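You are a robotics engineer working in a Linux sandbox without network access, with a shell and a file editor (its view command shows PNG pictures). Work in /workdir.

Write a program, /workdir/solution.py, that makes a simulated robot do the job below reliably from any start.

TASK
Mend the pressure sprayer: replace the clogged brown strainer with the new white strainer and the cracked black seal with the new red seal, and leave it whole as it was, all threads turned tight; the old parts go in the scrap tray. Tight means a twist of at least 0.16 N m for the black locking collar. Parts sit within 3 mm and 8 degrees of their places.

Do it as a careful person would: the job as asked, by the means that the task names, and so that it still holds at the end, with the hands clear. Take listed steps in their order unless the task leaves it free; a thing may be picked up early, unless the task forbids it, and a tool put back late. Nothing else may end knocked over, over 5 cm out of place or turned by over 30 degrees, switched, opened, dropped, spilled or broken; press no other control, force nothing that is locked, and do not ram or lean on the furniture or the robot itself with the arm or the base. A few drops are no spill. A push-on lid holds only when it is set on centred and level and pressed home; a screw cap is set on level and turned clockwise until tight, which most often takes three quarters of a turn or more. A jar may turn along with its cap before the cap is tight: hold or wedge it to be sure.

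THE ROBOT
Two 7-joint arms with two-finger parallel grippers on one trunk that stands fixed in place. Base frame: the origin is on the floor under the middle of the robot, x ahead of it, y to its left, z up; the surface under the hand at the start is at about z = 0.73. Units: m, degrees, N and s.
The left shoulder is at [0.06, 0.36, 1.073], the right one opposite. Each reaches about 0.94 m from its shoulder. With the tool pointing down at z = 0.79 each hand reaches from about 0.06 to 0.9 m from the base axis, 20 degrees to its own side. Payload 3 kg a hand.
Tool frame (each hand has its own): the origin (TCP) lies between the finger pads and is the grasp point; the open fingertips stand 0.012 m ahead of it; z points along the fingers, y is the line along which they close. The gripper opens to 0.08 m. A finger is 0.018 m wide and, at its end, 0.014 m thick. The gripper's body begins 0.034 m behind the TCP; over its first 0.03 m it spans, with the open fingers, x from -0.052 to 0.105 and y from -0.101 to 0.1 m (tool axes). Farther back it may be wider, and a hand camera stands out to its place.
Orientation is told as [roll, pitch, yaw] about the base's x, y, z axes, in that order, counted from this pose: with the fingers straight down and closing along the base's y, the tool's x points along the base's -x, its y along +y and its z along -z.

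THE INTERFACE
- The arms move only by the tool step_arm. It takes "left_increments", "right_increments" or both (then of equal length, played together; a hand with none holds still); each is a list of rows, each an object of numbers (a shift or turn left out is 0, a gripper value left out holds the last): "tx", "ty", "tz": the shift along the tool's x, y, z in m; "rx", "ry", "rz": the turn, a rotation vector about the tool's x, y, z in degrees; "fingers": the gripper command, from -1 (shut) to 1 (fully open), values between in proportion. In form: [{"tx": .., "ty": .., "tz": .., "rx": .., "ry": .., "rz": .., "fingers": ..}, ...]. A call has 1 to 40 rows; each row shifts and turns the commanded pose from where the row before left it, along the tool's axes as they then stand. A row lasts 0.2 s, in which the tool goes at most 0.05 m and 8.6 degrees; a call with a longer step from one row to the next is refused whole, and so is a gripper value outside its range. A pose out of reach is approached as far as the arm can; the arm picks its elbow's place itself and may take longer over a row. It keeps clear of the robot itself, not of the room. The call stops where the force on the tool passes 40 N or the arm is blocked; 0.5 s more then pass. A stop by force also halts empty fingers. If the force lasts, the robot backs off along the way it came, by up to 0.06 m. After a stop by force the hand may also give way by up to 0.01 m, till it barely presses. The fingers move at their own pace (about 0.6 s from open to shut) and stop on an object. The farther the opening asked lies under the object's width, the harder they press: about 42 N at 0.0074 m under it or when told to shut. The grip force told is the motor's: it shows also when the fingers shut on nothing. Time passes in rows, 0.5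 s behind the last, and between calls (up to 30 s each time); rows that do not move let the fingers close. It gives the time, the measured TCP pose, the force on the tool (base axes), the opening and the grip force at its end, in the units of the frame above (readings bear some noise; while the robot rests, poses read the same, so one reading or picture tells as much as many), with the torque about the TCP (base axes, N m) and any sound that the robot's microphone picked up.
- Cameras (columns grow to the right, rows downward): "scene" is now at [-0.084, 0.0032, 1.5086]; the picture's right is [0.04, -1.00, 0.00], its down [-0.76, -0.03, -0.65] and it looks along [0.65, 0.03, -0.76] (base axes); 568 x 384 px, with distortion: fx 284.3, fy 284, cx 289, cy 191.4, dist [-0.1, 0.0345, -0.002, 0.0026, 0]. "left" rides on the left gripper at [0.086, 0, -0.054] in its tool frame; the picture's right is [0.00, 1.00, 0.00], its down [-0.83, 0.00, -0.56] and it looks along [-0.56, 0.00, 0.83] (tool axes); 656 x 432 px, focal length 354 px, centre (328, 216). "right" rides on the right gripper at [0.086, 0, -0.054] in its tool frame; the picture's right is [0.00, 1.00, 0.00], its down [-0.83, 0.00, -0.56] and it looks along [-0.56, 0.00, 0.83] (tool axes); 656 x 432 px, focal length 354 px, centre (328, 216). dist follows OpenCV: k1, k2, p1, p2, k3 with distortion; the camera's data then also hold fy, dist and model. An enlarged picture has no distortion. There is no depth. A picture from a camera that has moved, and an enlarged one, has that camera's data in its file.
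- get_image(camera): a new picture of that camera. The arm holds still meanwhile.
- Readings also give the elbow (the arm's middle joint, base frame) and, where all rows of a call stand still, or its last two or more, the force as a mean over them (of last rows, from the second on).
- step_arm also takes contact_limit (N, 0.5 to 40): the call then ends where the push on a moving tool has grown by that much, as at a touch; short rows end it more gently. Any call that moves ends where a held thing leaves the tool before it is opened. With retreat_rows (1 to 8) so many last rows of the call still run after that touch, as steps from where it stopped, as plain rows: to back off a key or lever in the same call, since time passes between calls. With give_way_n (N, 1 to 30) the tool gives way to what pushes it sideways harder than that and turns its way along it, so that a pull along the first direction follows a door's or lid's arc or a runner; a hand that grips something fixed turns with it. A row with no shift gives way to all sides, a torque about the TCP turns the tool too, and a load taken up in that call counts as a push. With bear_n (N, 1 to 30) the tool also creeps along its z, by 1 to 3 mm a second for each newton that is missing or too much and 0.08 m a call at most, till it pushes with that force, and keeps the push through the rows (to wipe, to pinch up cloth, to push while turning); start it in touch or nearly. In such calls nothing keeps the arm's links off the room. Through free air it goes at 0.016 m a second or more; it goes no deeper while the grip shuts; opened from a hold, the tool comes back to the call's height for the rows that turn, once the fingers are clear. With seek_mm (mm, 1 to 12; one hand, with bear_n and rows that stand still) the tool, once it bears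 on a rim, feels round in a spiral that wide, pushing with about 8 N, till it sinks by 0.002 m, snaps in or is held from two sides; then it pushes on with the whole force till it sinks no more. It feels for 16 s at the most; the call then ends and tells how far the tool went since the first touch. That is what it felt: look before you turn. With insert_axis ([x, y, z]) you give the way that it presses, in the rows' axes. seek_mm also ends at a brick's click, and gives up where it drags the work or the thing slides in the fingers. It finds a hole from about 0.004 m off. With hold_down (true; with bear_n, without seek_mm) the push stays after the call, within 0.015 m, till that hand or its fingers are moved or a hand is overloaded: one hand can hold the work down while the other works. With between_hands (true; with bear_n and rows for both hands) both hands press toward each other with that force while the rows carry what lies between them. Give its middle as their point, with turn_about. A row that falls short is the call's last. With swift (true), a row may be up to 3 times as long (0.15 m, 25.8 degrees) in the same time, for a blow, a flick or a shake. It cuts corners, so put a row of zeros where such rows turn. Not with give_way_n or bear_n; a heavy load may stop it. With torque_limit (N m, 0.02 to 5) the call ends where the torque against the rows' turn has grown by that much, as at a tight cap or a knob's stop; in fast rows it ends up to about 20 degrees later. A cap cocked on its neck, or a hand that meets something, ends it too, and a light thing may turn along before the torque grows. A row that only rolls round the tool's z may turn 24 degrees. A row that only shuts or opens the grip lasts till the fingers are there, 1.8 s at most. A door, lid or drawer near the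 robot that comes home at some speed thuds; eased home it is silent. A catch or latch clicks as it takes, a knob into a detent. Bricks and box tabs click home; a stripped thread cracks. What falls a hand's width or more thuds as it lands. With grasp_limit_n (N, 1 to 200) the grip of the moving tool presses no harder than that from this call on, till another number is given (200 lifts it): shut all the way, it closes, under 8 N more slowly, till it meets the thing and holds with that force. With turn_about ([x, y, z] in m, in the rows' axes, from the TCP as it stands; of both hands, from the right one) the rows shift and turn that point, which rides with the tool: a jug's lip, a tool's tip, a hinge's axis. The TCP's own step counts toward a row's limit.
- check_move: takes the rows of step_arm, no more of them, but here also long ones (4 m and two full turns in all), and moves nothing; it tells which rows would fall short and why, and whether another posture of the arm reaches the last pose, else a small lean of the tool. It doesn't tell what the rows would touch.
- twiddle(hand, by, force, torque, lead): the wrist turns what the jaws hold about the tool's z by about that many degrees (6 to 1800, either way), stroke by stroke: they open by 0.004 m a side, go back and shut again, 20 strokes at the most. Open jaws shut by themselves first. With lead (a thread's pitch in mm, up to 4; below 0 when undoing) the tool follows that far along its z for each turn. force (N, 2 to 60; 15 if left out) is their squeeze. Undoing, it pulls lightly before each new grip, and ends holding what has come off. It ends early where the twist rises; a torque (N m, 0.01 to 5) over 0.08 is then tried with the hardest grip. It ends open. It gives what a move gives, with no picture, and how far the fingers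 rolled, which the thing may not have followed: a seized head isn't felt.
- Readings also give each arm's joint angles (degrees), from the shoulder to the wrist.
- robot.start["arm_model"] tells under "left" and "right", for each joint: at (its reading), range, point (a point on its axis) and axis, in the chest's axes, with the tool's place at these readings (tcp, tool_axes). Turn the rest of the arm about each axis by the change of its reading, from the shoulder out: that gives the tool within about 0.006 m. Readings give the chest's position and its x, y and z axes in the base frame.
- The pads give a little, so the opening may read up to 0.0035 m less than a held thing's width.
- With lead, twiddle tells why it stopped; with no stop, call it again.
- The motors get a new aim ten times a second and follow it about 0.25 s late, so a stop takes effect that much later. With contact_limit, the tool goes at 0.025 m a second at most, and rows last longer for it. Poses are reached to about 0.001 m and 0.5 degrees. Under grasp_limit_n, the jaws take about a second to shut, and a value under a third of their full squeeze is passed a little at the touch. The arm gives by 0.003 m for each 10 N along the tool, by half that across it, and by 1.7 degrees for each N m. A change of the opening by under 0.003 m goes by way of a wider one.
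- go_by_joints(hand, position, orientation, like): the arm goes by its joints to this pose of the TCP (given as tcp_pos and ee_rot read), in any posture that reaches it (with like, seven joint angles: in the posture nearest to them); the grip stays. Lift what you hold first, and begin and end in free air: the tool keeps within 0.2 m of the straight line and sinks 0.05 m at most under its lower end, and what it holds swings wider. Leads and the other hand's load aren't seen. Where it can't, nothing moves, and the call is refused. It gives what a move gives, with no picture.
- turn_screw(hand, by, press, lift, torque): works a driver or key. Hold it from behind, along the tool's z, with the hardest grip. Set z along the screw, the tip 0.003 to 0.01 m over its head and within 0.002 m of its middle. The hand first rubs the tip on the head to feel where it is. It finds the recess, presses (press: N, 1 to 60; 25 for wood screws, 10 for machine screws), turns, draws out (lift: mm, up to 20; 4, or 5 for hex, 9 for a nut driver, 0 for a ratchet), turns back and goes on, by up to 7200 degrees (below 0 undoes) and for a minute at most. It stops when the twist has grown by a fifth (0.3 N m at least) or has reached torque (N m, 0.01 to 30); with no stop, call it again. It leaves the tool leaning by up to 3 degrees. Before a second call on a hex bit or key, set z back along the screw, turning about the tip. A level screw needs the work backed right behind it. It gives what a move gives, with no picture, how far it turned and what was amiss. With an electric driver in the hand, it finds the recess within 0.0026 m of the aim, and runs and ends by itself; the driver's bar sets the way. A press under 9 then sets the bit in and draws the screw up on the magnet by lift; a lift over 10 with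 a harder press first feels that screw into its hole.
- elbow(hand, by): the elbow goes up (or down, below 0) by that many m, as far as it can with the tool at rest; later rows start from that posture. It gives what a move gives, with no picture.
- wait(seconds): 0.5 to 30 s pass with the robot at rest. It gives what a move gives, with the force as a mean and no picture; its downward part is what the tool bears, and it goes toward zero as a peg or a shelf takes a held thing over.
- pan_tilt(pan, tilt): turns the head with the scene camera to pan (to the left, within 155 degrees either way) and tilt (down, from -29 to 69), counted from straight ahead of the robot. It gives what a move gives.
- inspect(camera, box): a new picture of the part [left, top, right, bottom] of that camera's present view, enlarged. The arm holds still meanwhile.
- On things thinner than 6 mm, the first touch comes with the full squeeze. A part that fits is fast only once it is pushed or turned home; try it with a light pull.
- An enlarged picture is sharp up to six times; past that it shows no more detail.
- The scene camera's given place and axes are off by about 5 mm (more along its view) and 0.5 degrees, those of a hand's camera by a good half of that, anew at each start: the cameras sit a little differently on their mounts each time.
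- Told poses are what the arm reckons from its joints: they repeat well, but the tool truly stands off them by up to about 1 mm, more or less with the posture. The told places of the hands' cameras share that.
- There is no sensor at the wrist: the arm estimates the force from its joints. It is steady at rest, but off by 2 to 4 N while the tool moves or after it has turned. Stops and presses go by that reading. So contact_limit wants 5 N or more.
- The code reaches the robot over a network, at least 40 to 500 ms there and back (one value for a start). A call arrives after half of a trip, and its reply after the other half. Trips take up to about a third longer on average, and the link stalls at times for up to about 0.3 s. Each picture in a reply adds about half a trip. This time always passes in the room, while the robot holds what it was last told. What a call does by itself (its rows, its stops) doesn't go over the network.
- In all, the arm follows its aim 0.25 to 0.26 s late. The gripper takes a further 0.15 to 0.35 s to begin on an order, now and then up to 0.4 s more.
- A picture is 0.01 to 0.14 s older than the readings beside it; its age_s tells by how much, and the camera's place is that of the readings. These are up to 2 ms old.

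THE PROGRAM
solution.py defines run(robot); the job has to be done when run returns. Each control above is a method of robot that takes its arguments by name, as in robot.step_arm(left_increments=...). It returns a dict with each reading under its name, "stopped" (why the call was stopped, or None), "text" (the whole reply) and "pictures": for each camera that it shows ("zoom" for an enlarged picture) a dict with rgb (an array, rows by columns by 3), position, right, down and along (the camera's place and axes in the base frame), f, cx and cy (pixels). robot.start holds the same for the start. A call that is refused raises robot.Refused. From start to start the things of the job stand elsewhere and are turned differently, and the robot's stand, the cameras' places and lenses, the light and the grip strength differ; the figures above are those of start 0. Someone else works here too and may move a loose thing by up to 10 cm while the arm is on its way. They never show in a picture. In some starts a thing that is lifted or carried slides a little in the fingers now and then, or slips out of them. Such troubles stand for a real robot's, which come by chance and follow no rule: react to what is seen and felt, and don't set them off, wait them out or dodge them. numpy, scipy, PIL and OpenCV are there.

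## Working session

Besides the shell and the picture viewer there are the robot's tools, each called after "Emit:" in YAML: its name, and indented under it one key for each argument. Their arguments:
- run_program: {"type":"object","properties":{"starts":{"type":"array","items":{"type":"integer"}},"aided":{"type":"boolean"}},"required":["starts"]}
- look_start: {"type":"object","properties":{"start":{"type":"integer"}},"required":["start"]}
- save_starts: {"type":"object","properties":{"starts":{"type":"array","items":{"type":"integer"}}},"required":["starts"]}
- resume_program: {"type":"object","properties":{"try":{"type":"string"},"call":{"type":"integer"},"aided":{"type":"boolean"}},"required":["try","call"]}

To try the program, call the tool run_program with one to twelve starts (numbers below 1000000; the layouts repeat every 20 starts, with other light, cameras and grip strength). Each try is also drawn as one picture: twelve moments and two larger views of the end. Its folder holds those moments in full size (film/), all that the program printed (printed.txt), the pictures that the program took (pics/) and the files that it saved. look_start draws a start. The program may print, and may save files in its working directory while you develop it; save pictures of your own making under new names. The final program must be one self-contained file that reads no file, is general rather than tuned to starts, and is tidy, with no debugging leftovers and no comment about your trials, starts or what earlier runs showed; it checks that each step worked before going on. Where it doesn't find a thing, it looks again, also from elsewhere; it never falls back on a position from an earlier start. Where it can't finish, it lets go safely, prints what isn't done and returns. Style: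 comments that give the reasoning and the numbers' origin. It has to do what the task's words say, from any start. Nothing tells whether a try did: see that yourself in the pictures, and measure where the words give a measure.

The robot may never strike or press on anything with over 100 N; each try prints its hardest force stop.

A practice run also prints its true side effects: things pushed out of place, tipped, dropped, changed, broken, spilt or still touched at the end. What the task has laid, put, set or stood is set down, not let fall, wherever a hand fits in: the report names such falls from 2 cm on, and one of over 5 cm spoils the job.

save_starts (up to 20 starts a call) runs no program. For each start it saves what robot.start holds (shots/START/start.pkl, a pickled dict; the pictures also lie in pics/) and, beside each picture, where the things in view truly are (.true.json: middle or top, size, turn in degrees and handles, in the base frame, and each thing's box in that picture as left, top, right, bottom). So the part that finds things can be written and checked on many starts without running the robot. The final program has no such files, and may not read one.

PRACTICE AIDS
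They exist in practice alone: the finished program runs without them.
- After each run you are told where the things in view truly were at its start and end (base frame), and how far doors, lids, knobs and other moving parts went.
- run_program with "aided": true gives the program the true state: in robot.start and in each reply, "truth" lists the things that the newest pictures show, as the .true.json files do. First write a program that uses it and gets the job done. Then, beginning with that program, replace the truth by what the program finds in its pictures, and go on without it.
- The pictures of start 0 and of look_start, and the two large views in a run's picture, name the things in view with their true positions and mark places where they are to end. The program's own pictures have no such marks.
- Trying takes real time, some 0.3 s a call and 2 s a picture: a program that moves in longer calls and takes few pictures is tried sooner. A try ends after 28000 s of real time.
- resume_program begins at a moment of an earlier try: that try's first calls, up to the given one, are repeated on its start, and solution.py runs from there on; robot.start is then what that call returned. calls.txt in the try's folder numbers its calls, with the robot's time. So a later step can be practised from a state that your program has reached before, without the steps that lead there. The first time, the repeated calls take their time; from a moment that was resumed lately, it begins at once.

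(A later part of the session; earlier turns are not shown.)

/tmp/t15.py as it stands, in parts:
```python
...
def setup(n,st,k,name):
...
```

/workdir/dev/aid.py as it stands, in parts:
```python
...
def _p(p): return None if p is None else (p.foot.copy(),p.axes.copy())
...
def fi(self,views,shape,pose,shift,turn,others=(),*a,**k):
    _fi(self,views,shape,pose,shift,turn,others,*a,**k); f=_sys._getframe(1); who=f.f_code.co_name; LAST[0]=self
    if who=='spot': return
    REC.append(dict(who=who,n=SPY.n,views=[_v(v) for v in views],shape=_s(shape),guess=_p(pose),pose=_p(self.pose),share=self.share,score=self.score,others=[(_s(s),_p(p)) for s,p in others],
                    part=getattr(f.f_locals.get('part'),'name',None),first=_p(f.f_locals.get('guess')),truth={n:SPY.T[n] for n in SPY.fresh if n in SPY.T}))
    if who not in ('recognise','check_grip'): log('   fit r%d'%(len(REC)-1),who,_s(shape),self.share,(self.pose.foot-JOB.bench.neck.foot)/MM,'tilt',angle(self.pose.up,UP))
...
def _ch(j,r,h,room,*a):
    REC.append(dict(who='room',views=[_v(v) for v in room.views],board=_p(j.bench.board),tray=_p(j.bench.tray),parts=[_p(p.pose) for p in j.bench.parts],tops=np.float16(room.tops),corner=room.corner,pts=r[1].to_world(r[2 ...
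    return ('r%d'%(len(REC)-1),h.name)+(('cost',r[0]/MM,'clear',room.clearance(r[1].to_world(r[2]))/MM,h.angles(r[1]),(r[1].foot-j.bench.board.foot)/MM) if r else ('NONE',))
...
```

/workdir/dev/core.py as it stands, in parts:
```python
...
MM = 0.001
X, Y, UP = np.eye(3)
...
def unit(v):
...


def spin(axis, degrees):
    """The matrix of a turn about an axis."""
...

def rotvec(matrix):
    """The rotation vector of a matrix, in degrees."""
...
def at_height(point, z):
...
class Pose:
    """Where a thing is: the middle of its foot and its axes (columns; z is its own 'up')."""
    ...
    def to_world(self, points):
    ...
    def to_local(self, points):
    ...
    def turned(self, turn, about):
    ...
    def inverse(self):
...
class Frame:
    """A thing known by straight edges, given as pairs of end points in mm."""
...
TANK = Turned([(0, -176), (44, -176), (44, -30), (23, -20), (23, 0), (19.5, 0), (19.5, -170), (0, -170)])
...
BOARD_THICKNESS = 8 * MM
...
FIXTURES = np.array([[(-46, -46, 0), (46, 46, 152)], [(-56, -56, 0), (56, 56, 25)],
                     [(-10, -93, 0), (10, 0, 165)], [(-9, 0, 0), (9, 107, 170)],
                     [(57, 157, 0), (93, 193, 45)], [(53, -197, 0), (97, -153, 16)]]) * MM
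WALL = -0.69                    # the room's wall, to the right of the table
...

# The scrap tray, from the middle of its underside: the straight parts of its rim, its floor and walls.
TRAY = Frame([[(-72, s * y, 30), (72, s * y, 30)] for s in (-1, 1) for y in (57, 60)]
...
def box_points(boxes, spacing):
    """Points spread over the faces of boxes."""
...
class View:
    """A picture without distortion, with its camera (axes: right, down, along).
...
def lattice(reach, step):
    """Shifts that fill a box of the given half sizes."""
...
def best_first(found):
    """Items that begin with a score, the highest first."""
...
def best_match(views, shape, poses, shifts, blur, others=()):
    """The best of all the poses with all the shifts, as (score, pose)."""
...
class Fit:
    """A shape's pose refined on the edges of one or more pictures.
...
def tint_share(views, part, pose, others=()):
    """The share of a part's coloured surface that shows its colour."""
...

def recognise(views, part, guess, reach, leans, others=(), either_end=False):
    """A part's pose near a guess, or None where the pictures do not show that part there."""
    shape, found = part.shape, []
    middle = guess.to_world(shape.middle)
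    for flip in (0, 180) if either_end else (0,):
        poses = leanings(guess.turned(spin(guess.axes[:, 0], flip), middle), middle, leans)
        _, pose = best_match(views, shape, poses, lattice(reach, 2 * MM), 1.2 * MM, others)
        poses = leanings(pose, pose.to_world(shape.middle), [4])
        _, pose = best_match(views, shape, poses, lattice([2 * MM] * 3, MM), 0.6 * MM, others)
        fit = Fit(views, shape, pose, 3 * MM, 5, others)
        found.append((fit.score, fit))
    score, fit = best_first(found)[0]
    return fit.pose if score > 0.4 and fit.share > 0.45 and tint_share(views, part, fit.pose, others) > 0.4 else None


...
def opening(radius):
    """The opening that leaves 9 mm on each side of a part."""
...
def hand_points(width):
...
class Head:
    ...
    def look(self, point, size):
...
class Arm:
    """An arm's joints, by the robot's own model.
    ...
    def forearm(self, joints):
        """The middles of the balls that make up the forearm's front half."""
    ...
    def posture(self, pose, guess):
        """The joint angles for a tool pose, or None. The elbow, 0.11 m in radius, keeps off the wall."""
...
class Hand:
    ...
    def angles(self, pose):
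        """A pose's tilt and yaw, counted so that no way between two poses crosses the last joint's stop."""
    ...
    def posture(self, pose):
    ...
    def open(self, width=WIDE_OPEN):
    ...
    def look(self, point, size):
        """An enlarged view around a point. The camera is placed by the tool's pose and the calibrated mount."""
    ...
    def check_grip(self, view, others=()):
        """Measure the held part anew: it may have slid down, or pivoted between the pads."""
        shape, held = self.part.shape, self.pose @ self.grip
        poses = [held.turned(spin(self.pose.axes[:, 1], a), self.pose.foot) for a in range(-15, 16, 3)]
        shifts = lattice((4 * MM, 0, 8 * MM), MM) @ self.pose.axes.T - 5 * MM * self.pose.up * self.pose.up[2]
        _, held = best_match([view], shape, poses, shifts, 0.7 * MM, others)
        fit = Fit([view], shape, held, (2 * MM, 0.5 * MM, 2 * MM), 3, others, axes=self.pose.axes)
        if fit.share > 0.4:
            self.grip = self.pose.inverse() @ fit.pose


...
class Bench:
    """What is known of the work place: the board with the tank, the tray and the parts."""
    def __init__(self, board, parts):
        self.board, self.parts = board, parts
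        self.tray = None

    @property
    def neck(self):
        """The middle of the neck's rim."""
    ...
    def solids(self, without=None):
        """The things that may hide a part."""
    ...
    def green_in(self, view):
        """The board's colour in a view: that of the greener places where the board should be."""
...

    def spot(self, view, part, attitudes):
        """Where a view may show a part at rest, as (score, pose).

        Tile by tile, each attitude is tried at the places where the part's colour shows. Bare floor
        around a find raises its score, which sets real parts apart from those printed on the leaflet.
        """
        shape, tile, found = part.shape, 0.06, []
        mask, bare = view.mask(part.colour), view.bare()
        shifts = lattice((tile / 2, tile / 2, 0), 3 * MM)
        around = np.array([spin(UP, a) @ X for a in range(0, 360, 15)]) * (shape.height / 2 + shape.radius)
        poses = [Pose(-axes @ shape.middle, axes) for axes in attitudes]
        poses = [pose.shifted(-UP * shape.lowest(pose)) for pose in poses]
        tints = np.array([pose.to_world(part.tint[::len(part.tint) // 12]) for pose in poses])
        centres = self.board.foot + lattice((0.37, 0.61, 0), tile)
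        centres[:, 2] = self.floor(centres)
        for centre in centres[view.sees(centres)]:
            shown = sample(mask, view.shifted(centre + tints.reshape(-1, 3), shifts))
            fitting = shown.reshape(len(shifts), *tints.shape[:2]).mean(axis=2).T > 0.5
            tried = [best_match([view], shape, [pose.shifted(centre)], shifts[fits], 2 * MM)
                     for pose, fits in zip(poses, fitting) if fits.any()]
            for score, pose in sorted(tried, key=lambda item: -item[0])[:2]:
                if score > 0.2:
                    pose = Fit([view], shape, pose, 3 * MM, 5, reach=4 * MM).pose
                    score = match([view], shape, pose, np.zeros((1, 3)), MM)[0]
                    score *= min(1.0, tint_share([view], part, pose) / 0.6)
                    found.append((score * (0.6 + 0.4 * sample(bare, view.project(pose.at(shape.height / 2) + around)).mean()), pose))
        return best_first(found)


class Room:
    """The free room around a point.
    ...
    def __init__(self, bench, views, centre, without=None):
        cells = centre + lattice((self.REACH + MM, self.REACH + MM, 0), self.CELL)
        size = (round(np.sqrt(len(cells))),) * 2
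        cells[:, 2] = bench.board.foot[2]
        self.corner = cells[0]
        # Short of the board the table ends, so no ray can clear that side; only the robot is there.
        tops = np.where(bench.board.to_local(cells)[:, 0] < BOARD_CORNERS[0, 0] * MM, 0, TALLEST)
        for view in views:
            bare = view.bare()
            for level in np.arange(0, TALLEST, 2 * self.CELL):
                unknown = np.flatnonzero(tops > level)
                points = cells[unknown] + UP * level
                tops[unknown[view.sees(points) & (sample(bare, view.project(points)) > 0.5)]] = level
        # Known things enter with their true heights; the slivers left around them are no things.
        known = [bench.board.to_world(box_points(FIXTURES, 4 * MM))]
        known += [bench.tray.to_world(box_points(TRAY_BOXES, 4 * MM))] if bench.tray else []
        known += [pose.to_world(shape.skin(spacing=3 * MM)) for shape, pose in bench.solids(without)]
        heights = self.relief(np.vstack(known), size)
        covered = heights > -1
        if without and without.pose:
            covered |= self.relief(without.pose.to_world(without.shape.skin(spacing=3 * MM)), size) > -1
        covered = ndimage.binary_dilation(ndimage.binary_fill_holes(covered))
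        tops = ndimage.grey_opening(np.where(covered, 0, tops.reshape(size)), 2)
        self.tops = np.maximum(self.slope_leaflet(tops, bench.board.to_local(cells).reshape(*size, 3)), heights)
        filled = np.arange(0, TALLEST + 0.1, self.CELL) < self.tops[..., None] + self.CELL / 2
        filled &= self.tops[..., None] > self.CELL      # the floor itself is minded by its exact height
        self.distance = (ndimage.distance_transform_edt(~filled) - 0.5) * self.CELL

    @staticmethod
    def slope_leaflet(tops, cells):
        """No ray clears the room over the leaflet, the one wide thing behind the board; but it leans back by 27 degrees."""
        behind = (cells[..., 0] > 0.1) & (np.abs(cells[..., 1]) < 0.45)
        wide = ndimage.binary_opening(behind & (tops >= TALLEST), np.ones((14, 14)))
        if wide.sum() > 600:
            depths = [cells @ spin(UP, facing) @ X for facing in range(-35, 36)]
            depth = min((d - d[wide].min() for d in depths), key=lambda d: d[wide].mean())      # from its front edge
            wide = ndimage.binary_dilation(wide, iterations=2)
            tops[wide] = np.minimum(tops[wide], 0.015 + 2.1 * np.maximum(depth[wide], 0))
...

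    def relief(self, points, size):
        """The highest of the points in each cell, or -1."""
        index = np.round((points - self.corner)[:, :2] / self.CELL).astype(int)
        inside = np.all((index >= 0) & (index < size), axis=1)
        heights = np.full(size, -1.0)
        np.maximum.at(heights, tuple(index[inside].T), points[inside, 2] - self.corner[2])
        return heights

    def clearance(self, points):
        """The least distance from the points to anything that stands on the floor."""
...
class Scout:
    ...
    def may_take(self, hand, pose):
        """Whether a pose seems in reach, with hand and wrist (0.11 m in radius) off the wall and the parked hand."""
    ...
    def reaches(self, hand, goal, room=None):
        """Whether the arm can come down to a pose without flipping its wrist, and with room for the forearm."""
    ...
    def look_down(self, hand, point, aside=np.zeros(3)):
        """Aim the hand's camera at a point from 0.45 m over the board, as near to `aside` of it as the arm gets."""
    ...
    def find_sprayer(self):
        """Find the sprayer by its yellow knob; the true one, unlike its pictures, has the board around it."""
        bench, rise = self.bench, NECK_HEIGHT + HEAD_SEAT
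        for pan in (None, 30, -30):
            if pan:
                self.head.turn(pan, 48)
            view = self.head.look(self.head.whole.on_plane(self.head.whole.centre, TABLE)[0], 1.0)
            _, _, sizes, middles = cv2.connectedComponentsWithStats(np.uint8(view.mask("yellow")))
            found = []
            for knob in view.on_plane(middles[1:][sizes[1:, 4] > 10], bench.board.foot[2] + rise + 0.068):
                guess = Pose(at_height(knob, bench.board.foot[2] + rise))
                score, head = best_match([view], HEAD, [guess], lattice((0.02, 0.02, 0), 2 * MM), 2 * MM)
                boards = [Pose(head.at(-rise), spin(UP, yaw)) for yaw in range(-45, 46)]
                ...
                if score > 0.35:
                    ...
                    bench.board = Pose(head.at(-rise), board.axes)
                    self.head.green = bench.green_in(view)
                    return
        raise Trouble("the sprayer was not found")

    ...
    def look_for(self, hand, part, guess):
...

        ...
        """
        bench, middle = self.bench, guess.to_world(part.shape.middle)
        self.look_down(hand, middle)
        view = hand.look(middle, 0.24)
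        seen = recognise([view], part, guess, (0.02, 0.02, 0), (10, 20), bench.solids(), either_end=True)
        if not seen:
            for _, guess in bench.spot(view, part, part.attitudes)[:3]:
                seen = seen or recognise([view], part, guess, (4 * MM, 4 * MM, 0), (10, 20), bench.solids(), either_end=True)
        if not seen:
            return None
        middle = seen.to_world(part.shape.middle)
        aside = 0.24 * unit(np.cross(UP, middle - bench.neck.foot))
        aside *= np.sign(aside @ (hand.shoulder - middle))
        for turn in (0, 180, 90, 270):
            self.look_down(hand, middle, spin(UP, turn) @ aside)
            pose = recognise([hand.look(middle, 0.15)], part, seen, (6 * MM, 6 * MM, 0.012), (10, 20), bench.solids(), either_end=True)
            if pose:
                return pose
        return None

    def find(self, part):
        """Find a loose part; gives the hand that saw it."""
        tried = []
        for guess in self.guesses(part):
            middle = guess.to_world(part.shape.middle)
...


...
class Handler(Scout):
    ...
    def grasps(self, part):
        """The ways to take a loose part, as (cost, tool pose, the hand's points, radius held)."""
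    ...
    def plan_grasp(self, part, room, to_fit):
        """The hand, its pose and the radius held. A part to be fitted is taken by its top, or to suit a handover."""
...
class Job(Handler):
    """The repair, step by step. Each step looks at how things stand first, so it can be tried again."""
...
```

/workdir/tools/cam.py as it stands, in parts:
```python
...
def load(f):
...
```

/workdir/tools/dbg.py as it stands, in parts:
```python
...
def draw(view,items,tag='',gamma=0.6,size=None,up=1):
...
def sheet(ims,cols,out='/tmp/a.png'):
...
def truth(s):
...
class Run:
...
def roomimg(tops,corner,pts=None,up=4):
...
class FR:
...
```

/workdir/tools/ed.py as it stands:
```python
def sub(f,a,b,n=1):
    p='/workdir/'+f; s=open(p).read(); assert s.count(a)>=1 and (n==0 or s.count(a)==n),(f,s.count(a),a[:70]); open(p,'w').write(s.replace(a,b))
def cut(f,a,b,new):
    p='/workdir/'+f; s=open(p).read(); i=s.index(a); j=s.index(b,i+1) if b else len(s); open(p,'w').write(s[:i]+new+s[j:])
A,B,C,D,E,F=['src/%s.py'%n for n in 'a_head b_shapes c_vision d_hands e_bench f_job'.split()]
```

```bash
cd /workdir && cat > /tmp/t17.py <<'EOF'
import sys; sys.path.insert(0,'/tmp')
from t15 import *
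R,J,p,m=setup(16,11,77,'new_seal')
B=J.bench
ims=[draw(v,[(TANK,B.neck)],size=(492,324)) for v in m.views]
sheet(ims[:9],3)
import json,glob
for f in glob.glob('/workdir/shots/11/pics/*scene*.true.json'):
    d=json.load(open(f))
    for v in d.values():
        if isinstance(v,list):
            for t in v:
                if isinstance(t,dict): print({k:v for k,v in t.items() if k!='box'})
EOF
./py /tmp/t17.py | cut -c1-220
```

```text
{'name': 'new white strainer', 'centre': [0.536, 0.019, 0.78], 'size': [0.046, 0.046, 0.085], 'yaw': -8.0, 'tilt': 0, 'foot_top_z': [0.738, 0.823]}
{'name': 'new red seal', 'centre': [0.502, 0.146, 0.744], 'size': [0.046, 0.046, 0.012], 'yaw': 136.0, 'tilt': 0, 'foot_top_z': [0.738, 0.75]}
{'name': 'yellow-handled air pump', 'centre': [0.405, 0.14, 0.917], 'size': [0.046, 0.046, 0.126], 'yaw': -90.0, 'tilt': 0, 'foot_top_z': [0.854, 0.98]}
{'name': 'black locking collar', 'centre': [0.405, 0.14, 0.922], 'size': [0.057, 0.057, 0.037], 'yaw': -90.0, 'tilt': 0, 'foot_top_z': [0.903, 0.94]}
{'name': 'scrap tray', 'top': [0.333, -0.065, 0.742], 'size': [0.164, 0.114], 'yaw': -90.0}
{'name': 'flip lid of the solution bottle', 'centre': [0.744, -0.289, 0.893], 'handles': [[0.749, -0.276, 0.89]], 'moves': 'turns', 'axis': [0.94, -0.34, 0.0], 'pivot': [0.74, -0.301, 0.888], 'now': -0.0, 'shut_open': [0
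{'name': 'teal cap', 'centre': [0.744, -0.289, 0.883], 'size': [0.026, 0.026, 0.02], 'yaw': 160.0, 'tilt': 0, 'foot_top_z': [0.873, 0.893]}
{'name': 'purple spray button', 'centre': [0.639, -0.273, 0.837], 'handles': [[0.639, -0.273, 0.843]], 'moves': 'slides', 'axis': [0.0, 0.0, -1.0], 'now': -0.0, 'shut_open': [0.0, 0.005]}
{'name': 'pink spray button', 'centre': [0.582, -0.282, 0.837], 'handles': [[0.582, -0.282, 0.843]], 'moves': 'slides', 'axis': [0.0, 0.0, -1.0], 'now': -0.0, 'shut_open': [0.0, 0.005]}
{'name': 'purple spray head', 'centre': [0.639, -0.273, 0.805], 'size': [0.021, 0.021, 0.051], 'yaw': -30.0, 'tilt': 0, 'foot_top_z': [0.78, 0.831]}
{'name': 'pink spray head', 'centre': [0.582, -0.282, 0.805], 'size': [0.021, 0.021, 0.051], 'yaw': -140.0, 'tilt': 0, 'foot_top_z': [0.78, 0.831]}
{'name': 'white spray head', 'centre': [0.512, -0.255, 0.807], 'size': [0.021, 0.021, 0.051], 'yaw': 70.0, 'tilt': 0, 'foot_top_z': [0.782, 0.833]}
{'name': 'solution bottle', 'centre': [0.744, -0.289, 0.808], 'size': [0.064, 0.064, 0.156], 'yaw': 160.0, 'tilt': 0, 'foot_top_z': [0.73, 0.885]}
{'name': 'purple-topped spray bottle', 'centre': [0.639, -0.273, 0.776], 'size': [0.032, 0.032, 0.092], 'yaw': -30.0, 'tilt': 0, 'foot_top_z': [0.73, 0.822]}
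{'name': 'pink-topped spray bottle', 'centre': [0.582, -0.282, 0.776], 'size': [0.032, 0.032, 0.092], 'yaw': -140.0, 'tilt': 0, 'foot_top_z': [0.73, 0.822]}
{'name': 'dip tube of the purple head', 'centre': [0.635, -0.274, 0.756], 'moves': 'turns', 'axis': [-0.34, 0.94, 0.0], 'pivot': [0.639, -0.273, 0.78], 'now': -0.1, 'shut_open': [-32.0, 32.0]}
```

View /tmp/a.png

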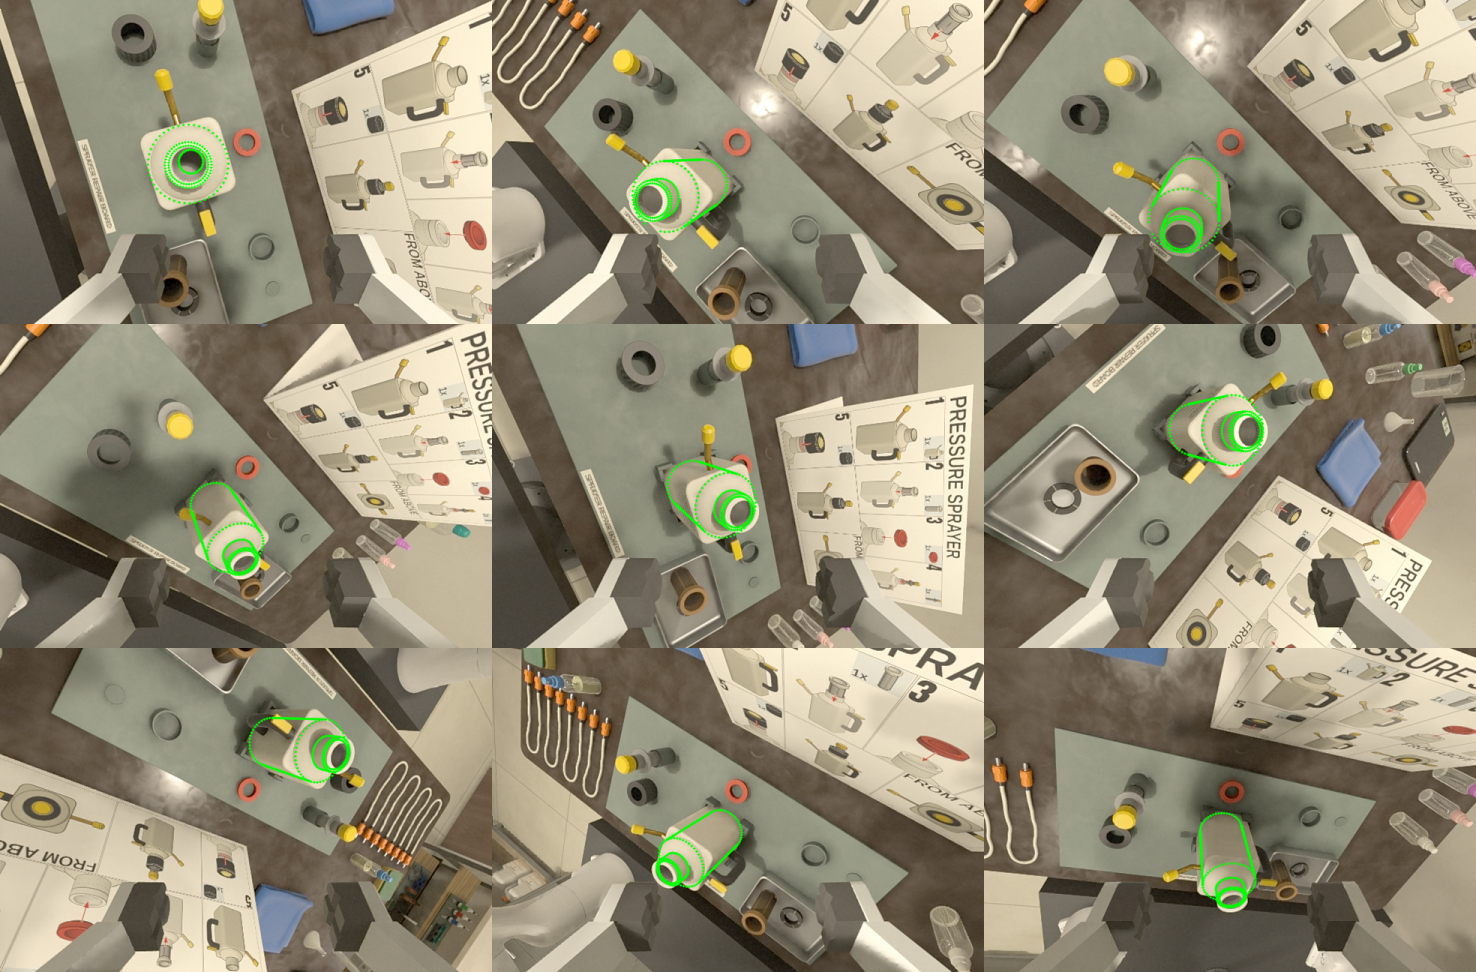

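```bash
cd /workdir && cat tools/cam.py | head -40; ./py - <<'EOF'
from dbg import *
for s in range(20):
    T=truth(s); N=np.array(T['black locking collar']['centre'])
    L=[(n,t) for n,t in T.items() if 'leaf' in n or 'card' in n or 'sheet' in n or 'manual' in n or 'instr' in n]
    print(s,[(n,np.round(np.array(t['centre'])-N,3).tolist(),t.get('size'),t.get('yaw'),t.get('tilt')) for n,t in L])
EOF
```

```text
import json,numpy as np
from PIL import Image
def load(f):
    f=f.replace('.png','')
    d=json.load(open(f+'.json')); d={k:(np.array(v) if isinstance(v,list) else v) for k,v in d.items()}
    d['rgb']=np.array(Image.open(f+'.png').convert('RGB')); return d
def ray(d,u,v):
    return d['along']+d['right']*(u-d['cx'])/d['f']+d['down']*(v-d['cy'])/d['f']
def onz(d,u,v,z):
    r=ray(d,u,v); return d['position']+r*(z-d['position'][2])/r[2]
0 []
1 []
2 []
3 []
4 []
5 []
6 []
7 []
8 []
9 []
10 []
11 []
12 []
13 []
14 []
15 []
16 [('pressure sprayer leaflet', [0.33, -0.075, -0.059], [0.42, 0.193, 0.265], -81.0, 0)]
17 []
18 []
19 []
```

```bash
cd /workdir && cat >> tools/dbg.py <<'EOF'
def scene_view(s):
    p=dict(FR(s).start['pictures']['scene'])
    K=np.array([[p.get('fx',p['f']),0,p['cx']-.5],[0,p.get('fy',p['f']),p['cy']-.5],[0,0,1]]); K2=K.copy(); K2[1,1]=K2[0,0]
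    p['rgb']=cv2.undistort(p['rgb'],K,np.array(p['dist']),None,K2); return View(p)
EOF
./py - <<'EOF'
from dbg import *
C=np.array([(0,-210,0),(0,210,0),(135,210,265),(135,-210,265)])
LEAF=Frame(list(zip(C,np.roll(C,1,axis=0))),10*MM)
ims=[]
for s in range(20):
    v=scene_view(s); N=at_height(truth(s)['black locking collar']['centre'],.738); B=Bench(Pose(N),[]); t0=time.time()
    tile=0.08
    places=B.board.to_world(lattice((0.1,0.25,0),tile)+[0.25,0,-BOARD_THICKNESS])
    sc,pose=best_match([v],LEAF,[Pose(p,spin(UP,a)) for p in places for a in range(-36,37,2)],lattice((tile/2,tile/2,0),5*MM),5*MM,B.solids())
    f=Fit([v],LEAF,pose,10*MM,(0,0,3),B.solids(),reach=8*MM,grade=1*MM)
    print(s,'%.2f %.2f'%(sc,f.share),(f.pose.foot-N)/MM,rotvec(f.pose.axes)[2].round(1),'%.1f'%(time.time()-t0))
    ims.append(draw(v,[(LEAF,f.pose)],str(s))[:220,100:480])
sheet(ims,4)
EOF
```

```text
0 0.74 0.71 [201.98 -55.62  -6.  ] -15.4 0.7
1 0.57 0.73 [199.21 -90.02   2.6 ] -2.7 0.6
2 0.71 0.67 [ 217.64 -103.62   -5.28] -6.8 0.7
3 0.70 0.77 [208.36 -56.9  -10.93] -2.3 0.6
4 0.57 0.67 [ 240.26 -131.52   -6.6 ] 9.5 0.6
5 0.68 0.85 [ 189.28 -146.83    3.18] -2.6 0.6
6 0.58 0.78 [ 205.73 -162.09    2.65] 4.1 0.6
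7 0.65 0.80 [ 201.11 -118.91   -2.37] 0.1 0.6
8 0.57 0.81 [ 219.25 -112.85    0.86] 6.7 0.6
9 0.69 0.68 [196.02 -96.96   3.72] -2.5 0.6
10 0.74 0.73 [227.91 -80.93   0.38] -11.0 0.6
11 0.72 0.71 [ 227.95 -133.04   -4.86] 1.9 0.6
12 0.69 0.79 [238.56 -75.34  -9.26] -5.4 0.6
13 0.52 0.66 [ 220.97 -106.08   -3.44] -6.3 0.6
14 0.67 0.76 [206.04 -82.13 -11.48] 0.3 0.6
15 0.64 0.66 [ 216.22 -121.99  -11.37] 8.3 0.7
16 0.66 0.86 [244.03 -83.06   1.45] 9.3 0.7
17 0.78 0.76 [208.82 -96.09  -9.44] 0.7 0.7
18 0.74 0.86 [244.81 -47.64  -8.38] -20.0 0.6
19 0.72 0.77 [219.97 -78.82 -10.38] -14.1 0.7
```

View /tmp/a.png

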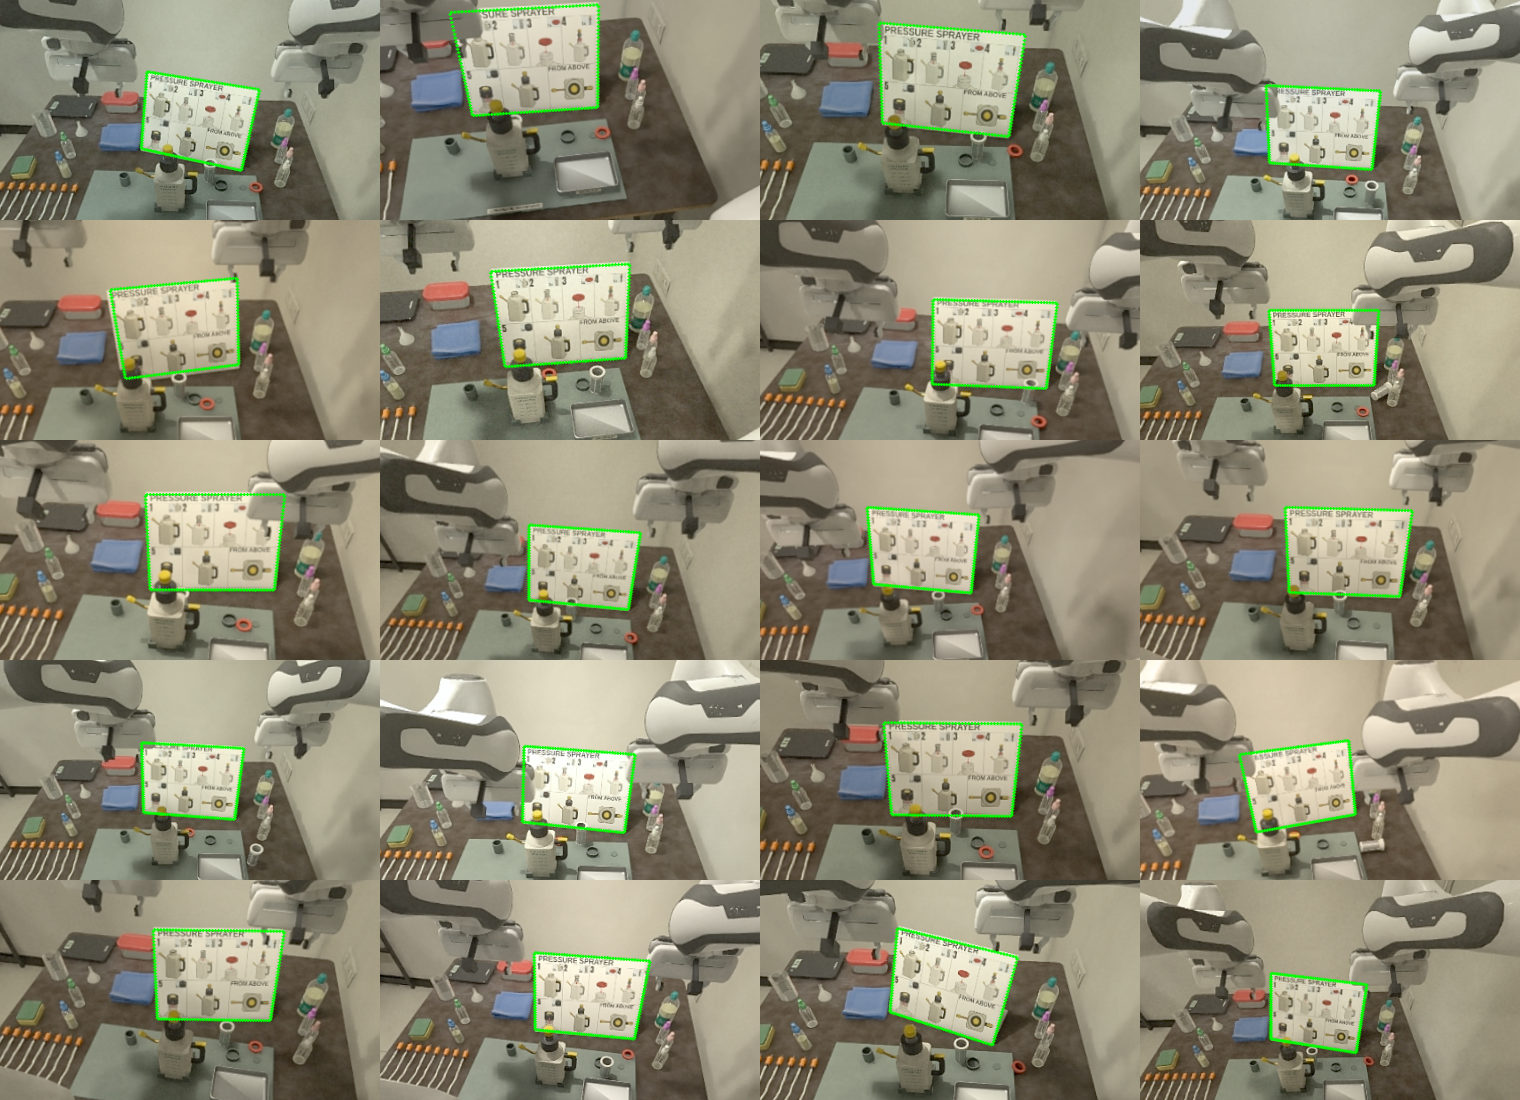

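```bash
cd /workdir && cat > /tmp/e.py <<'EOF'
from ed import *
sub(B,'''# The scrap tray, from''','''# The leaflet, an A3 card that leans back by 27 degrees, from the middle of its lower edge.
LEAFLET_CORNERS = np.array([(0, -210, 0), (0, 210, 0), (135, 210, 265), (135, -210, 265)])
LEAFLET = Frame(list(zip(LEAFLET_CORNERS, np.roll(LEAFLET_CORNERS, 1, axis=0))), 10 * MM)
LEAFLET_FACE = np.linspace(*np.linspace(LEAFLET_CORNERS[[0, 3]], LEAFLET_CORNERS[[1, 2]], 120, axis=1), 60).reshape(-1, 3) * MM

# The scrap tray, from''')
sub(E,'''        self.tray = None

    @property
    def neck''','''        self.tray = self.leaflet = None     # the leaflet's pose is kept in the board's axes

    @property
    def neck''')
sub(E,'''    def spot(self''','''    def see_leaflet(self, view):
        """Find about where the leaflet stands behind the board."""
        tile = 0.08
        places = self.board.to_world(lattice((0.1, 0.25, 0), tile) + [0.25, 0, -BOARD_THICKNESS])
        guesses = [Pose(place, spin(UP, a)) for place in places for a in range(-36, 37, 2)]
        _, pose = best_match([view], LEAFLET, guesses, lattice((tile / 2, tile / 2, 0), 5 * MM), 5 * MM, self.solids())
        self.leaflet = self.board.inverse() @ pose

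    def leaflet_face(self, views):
        """Points all over the leaflet, just where the views show it; none if they don't."""
        guess = self.board @ self.leaflet
        guesses = [guess.turned(spin(UP, a), guess.foot) for a in range(-6, 7)]
        _, pose = best_match(views, LEAFLET, guesses, lattice((0.03, 0.03, 0), 3 * MM), 3 * MM, self.solids())
        fit = Fit(views, LEAFLET, pose, (5 * MM, 5 * MM, 0.5 * MM), (0, 0, 2), self.solids(), reach=4 * MM, grade=MM)
        return fit.pose.to_world(LEAFLET_FACE) if fit.share > 0.6 else np.empty((0, 3))

    def spot(self''')
sub(E,'''known = [bench.board.to_world(box_points(FIXTURES, 4 * MM))]''','''known = [bench.board.to_world(box_points(FIXTURES, 4 * MM)), bench.leaflet_face(views)]''')
sub(E,'''np.maximum(self.slope_leaflet(tops, bench.board.to_local(cells).reshape(*size, 3)), heights)''','np.maximum(tops, heights)')
cut(E,'    @staticmethod\n    def slope_leaflet','    def relief','')
sub(F,'''                    self.head.green = bench.green_in(view)
''','''                    self.head.green = bench.green_in(view)
                    bench.see_leaflet(view)
''')
sub('dev/aid.py',"if who=='spot': return","if who in ('spot',): return")
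sub('dev/aid.py',"tray=_p(j.bench.tray),parts","tray=_p(j.bench.tray),leaflet=_p(j.bench.leaflet),parts")
EOF
./py /tmp/e.py && cat >> tools/dbg.py <<'EOF'
def setup(n,st,k,name):
    R=Run(n,st); m=R[k]; J=Job(FR(st)); B=J.bench; B.board,B.tray=m.board,m.tray; J.left.arm.wall=J.right.arm.wall=B.board.foot[1]+WALL
    if hasattr(m,'leaflet'): B.leaflet=Pose(*m.leaflet)
    else: B.see_leaflet(scene_view(st))
    for p,q in zip(B.parts,m.parts): p.pose=q and Pose(*q)
    p=getattr(J,name); return R,J,p,m
def limits(J,p,room,n=8):
    N=J.bench.board.foot; out=[]
    for c,pose,pts,rad in J.grasps(p):
        P=pose.to_world(pts); d=ndimage.map_coordinates(room.distance,((P-room.corner)/room.CELL).T,order=1,mode='nearest')
        out.append((d.min(),c,pose,pts[d.argmin()],P[d.argmin()]))
    for d,c,pose,a,b in best_first(out)[:n]:
        def why(h):
            q=h.posture(pose) if J.may_take(h,pose) else None
            return 'x' if q is None else 'f%.0f%s'%((room.clearance(h.arm.forearm(q))-Arm.RADIUS)/MM,'+' if J.reaches(h,pose,room) else '-')
        print('%.1f cost %.1f'%(d/MM,c/MM),J.left.angles(pose).round(),'pt',(a/MM).round(),'world',((b-N)/MM).round(),[why(h) for h in (J.left,J.right)])
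EOF
./py - <<'EOF'
from dbg import *
_F=core.Fit.__init__
def fi(s,v,sh,*a,**k):
    _F(s,v,sh,*a,**k)
    if sh is LEAFLET: print('leaf',round(s.share,2),s.count,s.pose.foot/MM,rotvec(s.pose.axes)[2])
core.Fit.__init__=fi
ims=[]
for st,k,kk in ((11,52,78),(11,77,78),(15,51,52),(15,55,52)):
    R,J,p,m=setup(16,st,k,'new_seal'); p.pose=R[kk].pose; room=Room(J.bench,m.views,p.pose.foot,p); t0=time.time()
    try: h,pose,rad=J.plan_grasp(p,room,True); P=pose.to_world(hand_points(opening(rad))); q=h.posture(pose); print(h.name,h.angles(pose),room.clearance(P)/MM,room.clearance(h.arm.forearm(q))/MM,q,time.time()-t0); P=np.vstack([P,h.arm.forearm(q)])
    except Mishap as e: print(e); P=None
    if k==52: limits(J,p,room)
    ims.append(roomimg(room.tops,room.corner,P,3)[20:-20,20:-20])
sheet(ims,4)
EOF
```

```text
leaf 0.97 181 [617.58   4.39 729.64] 2.1570835251062026
left [  -2.67   14.37 -170.36] 7.74720288951496 64.06787158086007 [  24.43   31.06    0.    127.3    14.73   34.63 -159.03] 0.42936110496520996
7.7 cost 5.7 [  -3.   14. -170.] pt [-52. -22. -52.] world [57. 22. 80.] ['f12+', 'f8+']
7.5 cost 8.9 [  -6.   13. -155.] pt [ 64. -15. -40.] world [161.  52.  39.] ['f13+', 'f8+']
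7.4 cost 10.7 [  -4.   19. -170.] pt [106.  15. -40.] world [208.  10.  19.] ['f25+', 'f18+']
6.8 cost 7.6 [  -8.   18. -155.] pt [106.  15. -40.] world [207.  40.  19.] ['f26+', 'f19+']
6.1 cost 7.0 [  -2.    9. -170.] pt [-52. -22. -52.] world [56. 21. 75.] ['f0-', 'f-0-']
5.1 cost 8.8 [   1.   15. -185.] pt [-52.  22. -52.] world [ 55. -12.  80.] ['f9+', 'f8+']
5.0 cost 5.8 [  -6.   13. -155.] pt [-52. -22. -52.] world [55. 11. 80.] ['f11+', 'f7+']
4.3 cost 8.8 [  -3.   14. -170.] pt [106.  15. -40.] world [215.  11.  28.] ['f14+', 'f9+']
leaf 0.85 722 [617.47   4.91 730.02] 2.06607046237071
left [   1.24   14.52 -185.35] 8.927697949135712 62.827203589599854 [  24.92   31.44    0.    126.29    8.35   36.32 -167.77] 0.41977882385253906
leaf 0.91 204 [820.14 -37.81 729.76] 9.471754636311477
left [-1.75  5.5  17.65] 16.319544694836132 64.91418276052647 [25.7  66.62  0.   59.06  4.65 58.59 40.79] 0.456188440322876
leaf 0.77 773 [820.36 -36.79 730.68] 9.305591796289056
left [-1.75  5.5  17.65] 16.73181833906327 64.91418276052647 [25.7  66.62  0.   59.06  4.65 58.59 40.79] 0.5042738914489746
```

View /tmp/a.png

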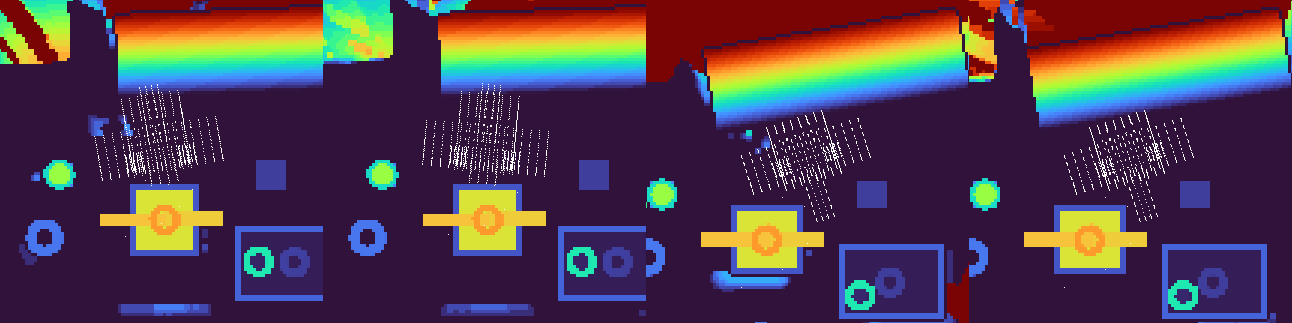

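```bash
cd /workdir && cat > /tmp/e.py <<'EOF'
from ed import *
sub(C,'''def recognise(views, part, guess, reach, leans, others=(), either_end=False):
    """A part's pose near a guess, or None where the pictures do not show that part there."""''',
'''def recognise(views, part, guess, reach, leans, others=(), either_end=False, least=0.35):
    """A part's pose near a guess, or None where its edges match by less than `least` or its colour is missing."""''')
sub(C,'''    return fit.pose if score > 0.4 and fit.share > 0.45 and tint_share(views, part, fit.pose, others) > 0.4 else None''',
'''    shown = score > least and fit.share > 0.45 and tint_share(views, part, fit.pose, others) > 0.4
    return fit.pose if shown else None''')
cut(F,'''        bench, middle = self.bench, guess.to_world(part.shape.middle)
        self.look_down(hand, middle)''','''    def find(self, part)''','''        bench, middle = self.bench, guess.to_world(part.shape.middle)

        def shown(view, near, reach):       # among the clutter, other things match by up to 0.45
            return recognise([view], part, near, reach, (10, 20), bench.solids(), either_end=True, least=0.5)

        self.look_down(hand, middle)
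        above = hand.look(middle, 0.24)
        seen = shown(above, guess, (0.02, 0.02, 0))
        for _, near in [] if seen else bench.spot(above, part, part.attitudes)[:3]:
            seen = seen or shown(above, near, (4 * MM, 4 * MM, 0))
        if not seen:
            return None
        middle = seen.to_world(part.shape.middle)
        aside = 0.24 * unit(np.cross(UP, middle - bench.neck.foot))
        aside *= np.sign(aside @ (hand.shoulder - middle))
        for turn in (0, 180, 90, 270):
            self.look_down(hand, middle, spin(UP, turn) @ aside)
            pose = shown(hand.look(middle, 0.15), seen, (6 * MM, 6 * MM, 0.012))
            if pose:
                return pose
        return None

''')
sub(D,'lattice((4 * MM, 0, 8 * MM), MM)','lattice((8 * MM, 0, 8 * MM), MM)')
EOF
./py /tmp/e.py && ./mk
```

```text
1810 /workdir/solution.py
```

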